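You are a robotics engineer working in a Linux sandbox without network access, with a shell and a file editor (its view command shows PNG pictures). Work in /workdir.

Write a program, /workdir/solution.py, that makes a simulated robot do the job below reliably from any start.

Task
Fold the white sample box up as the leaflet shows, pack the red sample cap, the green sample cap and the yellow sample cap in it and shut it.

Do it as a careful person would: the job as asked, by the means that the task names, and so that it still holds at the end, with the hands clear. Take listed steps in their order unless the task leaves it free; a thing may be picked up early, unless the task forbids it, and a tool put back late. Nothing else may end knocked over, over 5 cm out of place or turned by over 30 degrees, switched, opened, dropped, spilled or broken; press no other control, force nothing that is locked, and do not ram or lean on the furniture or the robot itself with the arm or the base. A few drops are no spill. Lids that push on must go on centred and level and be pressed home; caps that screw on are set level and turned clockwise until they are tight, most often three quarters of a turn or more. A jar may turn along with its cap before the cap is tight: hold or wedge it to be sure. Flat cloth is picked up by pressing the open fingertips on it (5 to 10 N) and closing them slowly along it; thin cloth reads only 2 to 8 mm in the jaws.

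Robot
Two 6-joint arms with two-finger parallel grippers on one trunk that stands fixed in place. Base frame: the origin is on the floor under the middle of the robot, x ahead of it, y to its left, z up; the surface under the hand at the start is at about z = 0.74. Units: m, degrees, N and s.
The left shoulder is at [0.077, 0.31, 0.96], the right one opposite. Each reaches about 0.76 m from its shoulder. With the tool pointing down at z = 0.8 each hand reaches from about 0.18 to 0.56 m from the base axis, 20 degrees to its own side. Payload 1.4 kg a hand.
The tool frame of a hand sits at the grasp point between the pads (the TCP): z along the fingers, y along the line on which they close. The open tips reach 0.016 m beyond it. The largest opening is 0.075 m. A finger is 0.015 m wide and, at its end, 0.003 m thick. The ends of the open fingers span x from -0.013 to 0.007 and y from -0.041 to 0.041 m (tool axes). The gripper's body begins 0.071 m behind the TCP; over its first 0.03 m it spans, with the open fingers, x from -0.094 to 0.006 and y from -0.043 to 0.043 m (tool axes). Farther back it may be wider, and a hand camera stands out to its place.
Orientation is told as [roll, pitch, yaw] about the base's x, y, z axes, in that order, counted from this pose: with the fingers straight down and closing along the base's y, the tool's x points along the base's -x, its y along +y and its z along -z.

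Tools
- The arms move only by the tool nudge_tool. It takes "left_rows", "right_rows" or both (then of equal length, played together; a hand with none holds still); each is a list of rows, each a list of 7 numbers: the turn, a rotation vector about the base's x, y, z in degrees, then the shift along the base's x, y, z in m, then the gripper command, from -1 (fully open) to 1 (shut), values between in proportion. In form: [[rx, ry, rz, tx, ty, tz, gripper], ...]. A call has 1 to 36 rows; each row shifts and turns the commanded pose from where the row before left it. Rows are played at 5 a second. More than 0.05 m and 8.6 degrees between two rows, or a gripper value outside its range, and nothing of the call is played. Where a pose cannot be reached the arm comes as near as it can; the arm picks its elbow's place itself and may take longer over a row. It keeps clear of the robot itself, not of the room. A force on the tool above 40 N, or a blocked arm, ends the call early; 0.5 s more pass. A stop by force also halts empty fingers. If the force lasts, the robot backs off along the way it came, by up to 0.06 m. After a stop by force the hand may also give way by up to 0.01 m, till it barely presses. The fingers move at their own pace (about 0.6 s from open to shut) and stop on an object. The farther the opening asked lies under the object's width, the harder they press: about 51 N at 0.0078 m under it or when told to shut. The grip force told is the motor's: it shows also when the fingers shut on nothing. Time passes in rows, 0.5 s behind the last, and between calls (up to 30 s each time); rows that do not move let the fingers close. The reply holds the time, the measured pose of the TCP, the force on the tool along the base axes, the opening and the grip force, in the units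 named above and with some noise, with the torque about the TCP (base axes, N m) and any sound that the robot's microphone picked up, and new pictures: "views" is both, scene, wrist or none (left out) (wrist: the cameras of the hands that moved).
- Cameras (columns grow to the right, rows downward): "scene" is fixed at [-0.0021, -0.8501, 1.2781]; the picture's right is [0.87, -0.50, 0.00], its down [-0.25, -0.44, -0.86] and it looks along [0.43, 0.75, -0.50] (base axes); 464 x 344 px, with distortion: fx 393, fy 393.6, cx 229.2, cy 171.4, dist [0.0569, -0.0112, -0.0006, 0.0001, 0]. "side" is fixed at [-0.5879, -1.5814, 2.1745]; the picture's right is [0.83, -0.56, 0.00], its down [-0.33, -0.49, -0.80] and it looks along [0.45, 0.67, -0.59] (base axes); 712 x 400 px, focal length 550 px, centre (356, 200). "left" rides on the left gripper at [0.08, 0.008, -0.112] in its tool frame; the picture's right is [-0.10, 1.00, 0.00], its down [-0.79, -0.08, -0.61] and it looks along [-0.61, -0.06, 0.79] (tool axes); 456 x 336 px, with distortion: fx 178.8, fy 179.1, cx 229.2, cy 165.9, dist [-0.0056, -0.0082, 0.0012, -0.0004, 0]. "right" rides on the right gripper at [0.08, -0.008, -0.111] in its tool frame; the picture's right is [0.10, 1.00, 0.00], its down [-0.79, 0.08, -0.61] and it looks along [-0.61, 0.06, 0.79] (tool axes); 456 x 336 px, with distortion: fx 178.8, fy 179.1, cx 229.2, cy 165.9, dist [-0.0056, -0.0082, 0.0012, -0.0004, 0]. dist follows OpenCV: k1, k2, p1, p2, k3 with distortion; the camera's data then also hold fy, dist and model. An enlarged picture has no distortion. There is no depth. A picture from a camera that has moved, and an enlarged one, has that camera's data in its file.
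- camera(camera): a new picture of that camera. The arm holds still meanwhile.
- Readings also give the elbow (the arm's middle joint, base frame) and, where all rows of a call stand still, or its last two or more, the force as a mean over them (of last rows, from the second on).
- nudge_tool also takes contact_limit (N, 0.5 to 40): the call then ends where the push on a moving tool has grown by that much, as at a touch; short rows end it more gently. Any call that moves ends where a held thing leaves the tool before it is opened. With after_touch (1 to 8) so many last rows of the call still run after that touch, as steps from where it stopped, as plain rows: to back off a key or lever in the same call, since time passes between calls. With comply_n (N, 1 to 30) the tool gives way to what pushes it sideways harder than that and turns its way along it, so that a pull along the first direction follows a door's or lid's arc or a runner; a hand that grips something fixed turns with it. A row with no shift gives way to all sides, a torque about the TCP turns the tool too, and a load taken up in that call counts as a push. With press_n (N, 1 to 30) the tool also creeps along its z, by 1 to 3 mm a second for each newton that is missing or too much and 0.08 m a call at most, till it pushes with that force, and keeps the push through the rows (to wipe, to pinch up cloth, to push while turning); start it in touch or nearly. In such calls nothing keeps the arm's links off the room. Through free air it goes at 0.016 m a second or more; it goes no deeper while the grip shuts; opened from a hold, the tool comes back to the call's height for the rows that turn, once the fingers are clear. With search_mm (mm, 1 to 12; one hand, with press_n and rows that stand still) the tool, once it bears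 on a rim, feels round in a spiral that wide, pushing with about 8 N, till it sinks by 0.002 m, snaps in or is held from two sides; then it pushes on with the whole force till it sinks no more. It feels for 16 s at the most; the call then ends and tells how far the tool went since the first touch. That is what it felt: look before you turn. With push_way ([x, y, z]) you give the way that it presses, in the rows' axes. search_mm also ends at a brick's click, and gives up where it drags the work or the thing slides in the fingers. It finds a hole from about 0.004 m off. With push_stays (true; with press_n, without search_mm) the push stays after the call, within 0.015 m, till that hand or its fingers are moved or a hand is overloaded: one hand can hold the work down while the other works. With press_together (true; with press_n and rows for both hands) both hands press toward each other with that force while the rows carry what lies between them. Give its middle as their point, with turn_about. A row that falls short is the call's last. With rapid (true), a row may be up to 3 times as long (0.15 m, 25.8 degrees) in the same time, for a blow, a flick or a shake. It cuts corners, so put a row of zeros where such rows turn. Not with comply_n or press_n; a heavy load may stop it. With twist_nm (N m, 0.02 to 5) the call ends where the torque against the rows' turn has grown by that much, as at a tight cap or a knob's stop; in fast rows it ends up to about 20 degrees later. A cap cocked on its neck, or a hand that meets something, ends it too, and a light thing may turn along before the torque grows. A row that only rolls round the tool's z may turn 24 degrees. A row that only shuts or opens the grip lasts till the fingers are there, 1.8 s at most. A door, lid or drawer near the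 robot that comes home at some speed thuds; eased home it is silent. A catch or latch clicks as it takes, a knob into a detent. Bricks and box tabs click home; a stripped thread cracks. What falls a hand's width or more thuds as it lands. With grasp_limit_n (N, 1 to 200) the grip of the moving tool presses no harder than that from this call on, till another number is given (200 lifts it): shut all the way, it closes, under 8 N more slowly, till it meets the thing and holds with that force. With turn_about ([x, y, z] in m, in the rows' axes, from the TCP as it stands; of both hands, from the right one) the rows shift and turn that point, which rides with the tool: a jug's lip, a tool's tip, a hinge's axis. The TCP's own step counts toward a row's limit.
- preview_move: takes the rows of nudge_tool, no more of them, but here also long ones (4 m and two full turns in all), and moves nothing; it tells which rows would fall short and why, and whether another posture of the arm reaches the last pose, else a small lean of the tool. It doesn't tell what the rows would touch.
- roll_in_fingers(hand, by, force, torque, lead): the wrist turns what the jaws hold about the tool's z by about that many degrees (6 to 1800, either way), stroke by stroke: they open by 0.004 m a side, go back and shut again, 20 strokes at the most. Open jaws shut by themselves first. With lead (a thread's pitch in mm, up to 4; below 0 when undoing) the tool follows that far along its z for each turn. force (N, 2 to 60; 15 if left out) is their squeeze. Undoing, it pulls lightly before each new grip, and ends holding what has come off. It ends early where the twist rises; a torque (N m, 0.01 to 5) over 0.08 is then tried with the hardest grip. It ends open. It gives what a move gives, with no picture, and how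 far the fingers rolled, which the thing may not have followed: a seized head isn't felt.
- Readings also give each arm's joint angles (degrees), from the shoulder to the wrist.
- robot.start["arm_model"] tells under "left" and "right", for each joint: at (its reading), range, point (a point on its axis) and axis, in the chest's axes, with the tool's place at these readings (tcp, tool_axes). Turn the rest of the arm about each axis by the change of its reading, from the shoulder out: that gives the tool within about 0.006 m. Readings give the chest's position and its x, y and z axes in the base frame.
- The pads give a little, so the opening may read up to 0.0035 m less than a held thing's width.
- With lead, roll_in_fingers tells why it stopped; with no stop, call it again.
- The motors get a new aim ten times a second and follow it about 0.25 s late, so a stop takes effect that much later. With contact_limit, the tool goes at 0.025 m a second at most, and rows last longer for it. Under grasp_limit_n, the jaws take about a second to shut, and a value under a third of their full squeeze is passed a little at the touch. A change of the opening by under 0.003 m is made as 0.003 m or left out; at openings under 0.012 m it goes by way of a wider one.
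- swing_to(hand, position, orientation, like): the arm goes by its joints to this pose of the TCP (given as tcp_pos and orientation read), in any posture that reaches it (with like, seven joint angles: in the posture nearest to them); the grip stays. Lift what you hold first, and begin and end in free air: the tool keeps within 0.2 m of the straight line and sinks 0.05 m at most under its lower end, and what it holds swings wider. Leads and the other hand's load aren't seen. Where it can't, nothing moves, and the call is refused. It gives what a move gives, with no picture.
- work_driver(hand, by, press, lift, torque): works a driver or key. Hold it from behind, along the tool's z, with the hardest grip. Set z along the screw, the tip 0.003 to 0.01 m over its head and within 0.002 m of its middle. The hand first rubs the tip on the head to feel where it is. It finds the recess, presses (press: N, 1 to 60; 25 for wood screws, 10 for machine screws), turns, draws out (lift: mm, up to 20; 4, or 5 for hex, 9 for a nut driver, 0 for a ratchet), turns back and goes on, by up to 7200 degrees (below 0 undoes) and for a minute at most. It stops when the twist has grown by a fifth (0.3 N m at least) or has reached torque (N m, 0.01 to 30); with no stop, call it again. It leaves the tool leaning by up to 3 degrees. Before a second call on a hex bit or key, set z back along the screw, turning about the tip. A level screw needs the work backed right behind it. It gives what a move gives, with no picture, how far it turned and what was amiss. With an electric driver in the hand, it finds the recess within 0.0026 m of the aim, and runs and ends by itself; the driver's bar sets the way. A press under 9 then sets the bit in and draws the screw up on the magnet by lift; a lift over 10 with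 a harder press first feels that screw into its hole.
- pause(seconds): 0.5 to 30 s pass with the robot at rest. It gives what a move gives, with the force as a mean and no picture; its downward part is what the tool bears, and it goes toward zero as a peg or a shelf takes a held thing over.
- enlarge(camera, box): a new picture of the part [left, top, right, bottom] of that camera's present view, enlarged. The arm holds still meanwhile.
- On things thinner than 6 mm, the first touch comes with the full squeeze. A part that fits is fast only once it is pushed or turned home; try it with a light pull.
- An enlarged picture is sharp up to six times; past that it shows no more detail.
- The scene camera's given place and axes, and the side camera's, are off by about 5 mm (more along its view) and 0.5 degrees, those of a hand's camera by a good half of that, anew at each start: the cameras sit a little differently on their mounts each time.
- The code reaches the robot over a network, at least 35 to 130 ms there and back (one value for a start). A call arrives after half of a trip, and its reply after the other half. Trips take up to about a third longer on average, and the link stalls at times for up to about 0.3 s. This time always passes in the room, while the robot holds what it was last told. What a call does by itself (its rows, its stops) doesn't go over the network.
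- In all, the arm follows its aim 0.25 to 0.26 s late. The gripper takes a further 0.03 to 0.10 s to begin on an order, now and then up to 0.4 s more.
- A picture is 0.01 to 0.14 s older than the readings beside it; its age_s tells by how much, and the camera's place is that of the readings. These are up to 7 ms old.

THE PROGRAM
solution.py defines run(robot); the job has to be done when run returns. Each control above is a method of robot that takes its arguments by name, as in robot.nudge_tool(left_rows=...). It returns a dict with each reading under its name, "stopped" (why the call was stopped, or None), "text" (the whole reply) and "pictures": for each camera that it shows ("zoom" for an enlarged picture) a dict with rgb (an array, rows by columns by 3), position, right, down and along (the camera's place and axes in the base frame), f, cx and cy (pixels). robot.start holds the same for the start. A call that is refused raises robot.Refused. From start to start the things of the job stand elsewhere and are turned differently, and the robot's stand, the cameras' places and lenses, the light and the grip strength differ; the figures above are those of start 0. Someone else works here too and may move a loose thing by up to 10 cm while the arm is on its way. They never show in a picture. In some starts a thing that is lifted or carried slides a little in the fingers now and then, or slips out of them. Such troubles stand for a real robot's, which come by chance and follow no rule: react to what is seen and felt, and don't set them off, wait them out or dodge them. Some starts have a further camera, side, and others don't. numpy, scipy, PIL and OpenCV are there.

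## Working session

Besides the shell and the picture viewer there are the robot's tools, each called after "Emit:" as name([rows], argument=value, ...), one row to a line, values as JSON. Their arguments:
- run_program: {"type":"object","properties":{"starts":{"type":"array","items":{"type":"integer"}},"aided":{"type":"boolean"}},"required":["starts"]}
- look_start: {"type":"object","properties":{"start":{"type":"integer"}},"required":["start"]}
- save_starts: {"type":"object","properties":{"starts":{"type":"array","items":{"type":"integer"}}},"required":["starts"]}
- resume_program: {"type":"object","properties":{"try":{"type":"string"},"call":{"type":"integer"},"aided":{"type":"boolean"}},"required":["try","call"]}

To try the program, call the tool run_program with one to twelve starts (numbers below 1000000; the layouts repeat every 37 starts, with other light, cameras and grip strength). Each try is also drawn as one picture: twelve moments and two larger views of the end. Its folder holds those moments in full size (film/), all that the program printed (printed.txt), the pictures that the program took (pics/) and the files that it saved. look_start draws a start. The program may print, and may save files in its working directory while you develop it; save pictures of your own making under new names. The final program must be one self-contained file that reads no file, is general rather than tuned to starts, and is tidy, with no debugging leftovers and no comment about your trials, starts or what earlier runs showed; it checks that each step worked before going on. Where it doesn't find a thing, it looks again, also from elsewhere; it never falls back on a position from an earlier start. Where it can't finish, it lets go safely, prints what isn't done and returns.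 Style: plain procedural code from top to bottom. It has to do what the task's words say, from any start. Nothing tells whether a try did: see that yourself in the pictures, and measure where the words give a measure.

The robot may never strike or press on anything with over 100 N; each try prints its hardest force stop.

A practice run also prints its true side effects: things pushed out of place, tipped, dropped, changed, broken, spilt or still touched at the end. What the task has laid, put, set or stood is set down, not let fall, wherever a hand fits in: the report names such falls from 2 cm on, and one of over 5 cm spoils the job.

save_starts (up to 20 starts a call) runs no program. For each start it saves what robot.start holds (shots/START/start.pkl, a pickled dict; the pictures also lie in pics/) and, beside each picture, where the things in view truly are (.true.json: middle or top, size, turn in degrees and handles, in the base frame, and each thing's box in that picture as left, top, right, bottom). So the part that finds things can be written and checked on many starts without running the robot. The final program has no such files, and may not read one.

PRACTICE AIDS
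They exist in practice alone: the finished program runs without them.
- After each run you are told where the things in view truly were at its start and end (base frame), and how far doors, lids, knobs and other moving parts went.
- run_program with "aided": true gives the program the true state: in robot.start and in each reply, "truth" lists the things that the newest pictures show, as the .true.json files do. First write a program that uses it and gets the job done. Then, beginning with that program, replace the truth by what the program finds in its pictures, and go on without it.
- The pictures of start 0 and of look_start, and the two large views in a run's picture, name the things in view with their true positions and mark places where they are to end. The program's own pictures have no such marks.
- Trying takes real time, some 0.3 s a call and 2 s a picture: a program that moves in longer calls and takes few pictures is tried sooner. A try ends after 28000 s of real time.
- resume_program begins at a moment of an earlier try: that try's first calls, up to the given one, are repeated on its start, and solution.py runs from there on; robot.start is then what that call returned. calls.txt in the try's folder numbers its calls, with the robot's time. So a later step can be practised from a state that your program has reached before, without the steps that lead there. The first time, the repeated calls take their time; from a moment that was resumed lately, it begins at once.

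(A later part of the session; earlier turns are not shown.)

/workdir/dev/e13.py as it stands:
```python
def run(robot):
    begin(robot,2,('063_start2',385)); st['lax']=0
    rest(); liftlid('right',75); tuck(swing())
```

```bash
cd /workdir; ls; ls dev; wc -l dev/lib.py dev/ops.py dev/e13.py; cat dev/lib.py
```

```text
dev
pics
runs
shots
solution.py
start0
base.py
body.pkl
chk.py
e1.py
e10.py
e11.py
e12.py
e13.py
e14.py
e2.py
e3.py
e4.py
e5.py
e6.py
e7.py
e8.py
e9.py
fitkp.py
geo.py
kin.py
lib.py
mont.py
ops.py
t1.py
t2.py
t3.py
t4.py
t5.py
t6.py
t7.py
t8.py
  146 dev/lib.py
  407 dev/ops.py
    3 dev/e13.py
  556 total
import numpy as np, cv2, pickle, time, json, os
from scipy.spatial.transform import Rotation as Rot
R0=np.diag([-1.,1,-1]); HANDS=('left','right'); S={}; st={}
TIP=np.array([0,0,0.016]); KP=np.array([80,80,80,10,10,10.]); JI=[0,1,3,4,5,6]
def rv(v): return Rot.from_rotvec(np.radians(np.asarray(v,float))).as_matrix()
def Rz(a): return rv([0,0,a])
def Rx(a): return rv([a,0,0])
def Ry(a): return rv([0,a,0])
def cs(a): return np.cos(np.radians(a)),np.sin(np.radians(a))
def gw(w): return float(np.clip(1-2*w/75.,-1,1))
def read_pose(r,h):
    return np.array(r[h+'_tcp_pos']), Rot.from_euler('xyz',r[h+'_orientation'],degrees=True).as_matrix()@R0
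def arm_setup(start):
    S['arm']={}
    for h in HANDS:
        m=start['arm_model'][h]; c=np.array(start['chest position']); A=np.array(start['chest axes']).T
        ax=np.array(m['axis'])[JI]@A.T; ax/=np.linalg.norm(ax,axis=1)[:,None]
        U,_,V=np.linalg.svd(A@np.array(m['tool_axes']).T)
        S['arm'][h]=dict(at=np.array(m['at'])[JI],rng=np.array(m['range'])[JI],pt=np.array(m['point'])[JI]@A.T+c,ax=ax,tcp=A@m['tcp']+c,R=U@V)
def rodr(a,t):
    K=np.array([[0,-a[2],a[1]],[a[2],0,-a[0]],[-a[1],a[0],0]]); return np.eye(3)+np.sin(t)*K+(1-np.cos(t))*K@K
def fk(h,q,full=False):
    m=S['arm'][h]; R=np.eye(3); t=np.zeros(3); pts=[]; axs=[]
    for i in range(6):
        pts.append(R@m['pt'][i]+t); axs.append(R@m['ax'][i])
        Q=rodr(m['ax'][i],np.radians(q[i]-m['at'][i]))
        t=t+R@(m['pt'][i]-Q@m['pt'][i]); R=R@Q
    p=R@m['tcp']+t; Rt=R@m['R']
    if not full: return p,Rt
    pts=np.array(pts); axs=np.array(axs)
    return p,Rt,pts,axs,np.vstack([np.cross(axs,p-pts).T,axs.T])
def ik(h,p,R,q0=None):
    m=S['arm'][h]
    if q0 is None:
        a=np.degrees(np.arctan2(p[1]-m['pt'][0][1],p[0]-m['pt'][0][0]))*m['ax'][0][2]
        q0=[a,45,85,40,90,0]
    q=np.array(q0,float)
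    for it in range(60):
        pc,Rc,_,_,J=fk(h,q,True)
        e=np.r_[p-pc,0.2*Rot.from_matrix(R@Rc.T).as_rotvec()]
        if np.linalg.norm(e)<2e-5: break
        J=J*np.array([1,1,1,.2,.2,.2])[:,None]
        dq=np.degrees(np.linalg.solve(J.T@J+1e-5*np.eye(6),J.T@e))
        q=np.clip(q+dq*min(1,20/np.abs(dq).max()),m['rng'][:,0],m['rng'][:,1])
    return q,np.linalg.norm(e)
def loaded(h,p,R,F,at=TIP):
    q,e=ik(h,p,R)
    if e>1e-3: print('IK!',h,p.round(3),q.round(0),round(e,4))
    p1,R1,pts,axs,J=fk(h,q,True)
    tau=np.cross(axs,p1+R1@at-pts)@np.asarray(F,float)
    p2,R2=fk(h,q+np.degrees(tau/KP))
    return p+p2-p1,R2@R1.T@R
def begin(robot,start,frm=None):
    s=pickle.load(open('/workdir/shots/%d/start.pkl'%start,'rb')) if frm else robot.start
    S.update(robot=robot,r=robot.start,start=s,n=0,hist={}); arm_setup(s)
    S['cmd']={h:list(read_pose(s,h)) for h in HANDS}; S['grip']={h:-1.0 for h in HANDS}
    if frm:
        S['n']=frm[1]; S['hist']=pickle.load(open('/workdir/runs/%s/hist.pkl'%frm[0],'rb'))
        k=S['hist'][frm[1]]; S['cmd']=k['cmd']; S['grip']=k['grip']; st.update(k['st'])
        S['hist']={n:v for n,v in S['hist'].items() if n<=frm[1]}
        if 'left_tcp_pos' not in S['r']: S['r']=[v['r'] for n,v in sorted(S['hist'].items()) if 'left_tcp_pos' in v['r']][-1]
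        for h in HANDS: st['hp'+h]=W(*tipnow(h))
def call(name,**kw):
    r=getattr(S['robot'],name)(**kw); S['n']+=1
    if 'left_tcp_pos' in r: S['r']=r
    bad=bool(r.get('stopped'))
    if bad:
        print('STOP',r['stopped'])
        if 'measured one' in r['stopped']:
            for h in HANDS:
                if h+'_rows' in kw: S['cmd'][h]=list(read_pose(r,h))
    for k in r:
        if 'sound' in k or 'heard' in k: print('SOUND',S['n'],r[k])
        if 'reach' in k: print('REACH',S['n'],k[:60],str(r[k])[:80]); bad=True
    S['hist'][S['n']]=pickle.loads(pickle.dumps(dict(cmd=S['cmd'],grip=S['grip'],st=st,r={k:v for k,v in r.items() if k not in('pictures','text','truth')})))
    pickle.dump(S['hist'],open('hist.pkl','wb'))
    if bad and not st.get('lax'): loc('abort'); raise SystemExit
    return r
def mkrows(h,poses,v,wv):
    rows=[]; p0,Ra=S['cmd'][h]; out=[]
    for p,R,g in poses:
        w=np.degrees(Rot.from_matrix(R@Ra.T).as_rotvec())
        n=max(1,int(np.ceil(np.linalg.norm(p-p0)/v-1e-6)),int(np.ceil(np.linalg.norm(w)/wv-1e-6)))
        for i in range(1,n+1):
            rows.append([float(x) for x in (*(w/n),*((p-p0)/n),g)]); out.append((p0+(p-p0)*i/n,rv(w*i/n)@Ra,g))
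        p0,Ra=p,R
    return rows,out
def move(v=0.012,wv=8,hold=0,views=None,extra={},**tg):
    RR={h:mkrows(h,P,v,wv) for h,P in tg.items()}; n=max(len(x[0]) for x in RR.values())+hold
    for h,(rows,out) in RR.items():
        k=n-len(rows); rows+=[[0,0,0,0,0,0,out[-1][2]]]*k; out+=[out[-1]]*k
    for i in range(0,n,36):
        kw={h+'_rows':RR[h][0][i:i+36] for h in RR}
        if views and i+36>=n: kw['views']=views
        for h in RR:
            p,R,g=RR[h][1][min(n,i+36)-1]; S['cmd'][h]=[p,R]; S['grip'][h]=g
        r=call('nudge_tool',**kw,**extra)
        if r['stopped']: break
    return r
def jpath(h,p,R,g,frm=None):
    frm=frm or S['cmd'][h]
    q0,_=ik(h,*frm[:2]); q1,e=ik(h,p,R)
    n=max(1,int(np.abs(q1-q0).max()/7)+1,int(np.linalg.norm(p-frm[0])/0.035)+1)
    return [(*fk(h,q0+(q1-q0)*i/n),g) for i in range(1,n)]+[(p,R,g)]
def travel(views=None,**tg):
    return move(v=0.048,wv=8.5,views=views,**{h:jpath(h,*t) for h,t in tg.items()})
def project(pic,P):
    d=np.asarray(P,float)-pic['position']
    x=d@pic['right']/(d@pic['along']); y=d@pic['down']/(d@pic['along'])
    if pic.get('dist') is not None:
        k1,k2,p1,p2,k3=pic['dist']; r2=x*x+y*y; k=1+k1*r2+k2*r2*r2+k3*r2**3
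        x,y=x*k+2*p1*x*y+p2*(r2+2*x*x),y*k+p1*(r2+2*y*y)+2*p2*x*y
    return np.stack([pic['f']*x+pic['cx'],pic.get('fy',pic['f'])*y+pic['cy']],-1)
def zoom(P=None,rad=0.16,cam='scene'):
    P=W(0,0,30) if P is None else W(*P)
    pic=S['start']['pictures'][cam]
    u=project(pic,P); k=rad*pic['f']/((np.asarray(P)-pic['position'])@pic['along'])
    H,Wd=pic['rgb'].shape[:2]
    box=[max(0,u[0]-k*1.33),max(0,u[1]-k),min(Wd,u[0]+k*1.33),min(H,u[1]+k)]
    return call('enlarge',camera=cam,box=[int(b) for b in box])
def truth(r=None):
    if r is None: r=zoom()
    L=r['truth'] if isinstance(r['truth'],list) else r['truth']['things']
    return {t['name'].replace('white sample box','box').replace('box ',''):t for t in L}
def angles(T): return ' '.join('%s=%.0f'%(''.join(w[0] for w in k.split()),t['now']) for k,t in T.items() if 'now' in t and abs(t['now'])>0.9)
def loc(tag='loc',r=None,upd=True):
    T=truth(r); b=T.get('box')
    if b and upd: st['c']=np.array([*b['centre'][:2],0.74]); st['B']=Rz(b['yaw'])
    b=b or {}
    print('#%d'%S['n'],tag,b.get('centre'),b.get('yaw'),b.get('tilt') or '',angles(T)); return T
def W(x,y,z): return st['c']+st['B']@np.array([x,y,z])/1000
def ori(cam,lx=0,ly=0,tx=0,ty=0):
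    # camera side toward box azimuth cam; body leans (lx,ly); then leans on by (tx,ty)
    return st['B']@rv([-ty,tx,0])@rv([-ly,lx,0])@Rz(cam+180)@R0
def finger(R,d,w):
    # tip of the finger that lies toward box direction d
    return np.array([0,np.sign(R[:,1]@(st['B']@np.array([d[0],d[1],0.])))*w/2000,0.016])
def tp(h,P,R,F=(0,0,0),w=0,at=TIP,wc=None):
    return (*loaded(h,W(*P)-R@at,R,st['B']@np.array(F,float),at),gw(w if wc is None else wc))
def tipnow(h,at=TIP):
    p,R=read_pose(S['r'],h); return (p+R@at-st['c'])@st['B']*1000
def sh(tag,h):
    r=S['r']; w=r[h+'_gripper_width']
    a,b=[tipnow(h,TIP+[0,s*w/2,0]).round(1) for s in(1,-1)]
    print('#%d'%S['n'],tag,h[0],a,b if w>0.004 else '','F',(np.array(r[h+'_contact_force'])@st['B']).round(0),'w',round(w*1000,1),r[h+'_grasp_force'])
np.set_printoptions(suppress=True,linewidth=200)
```

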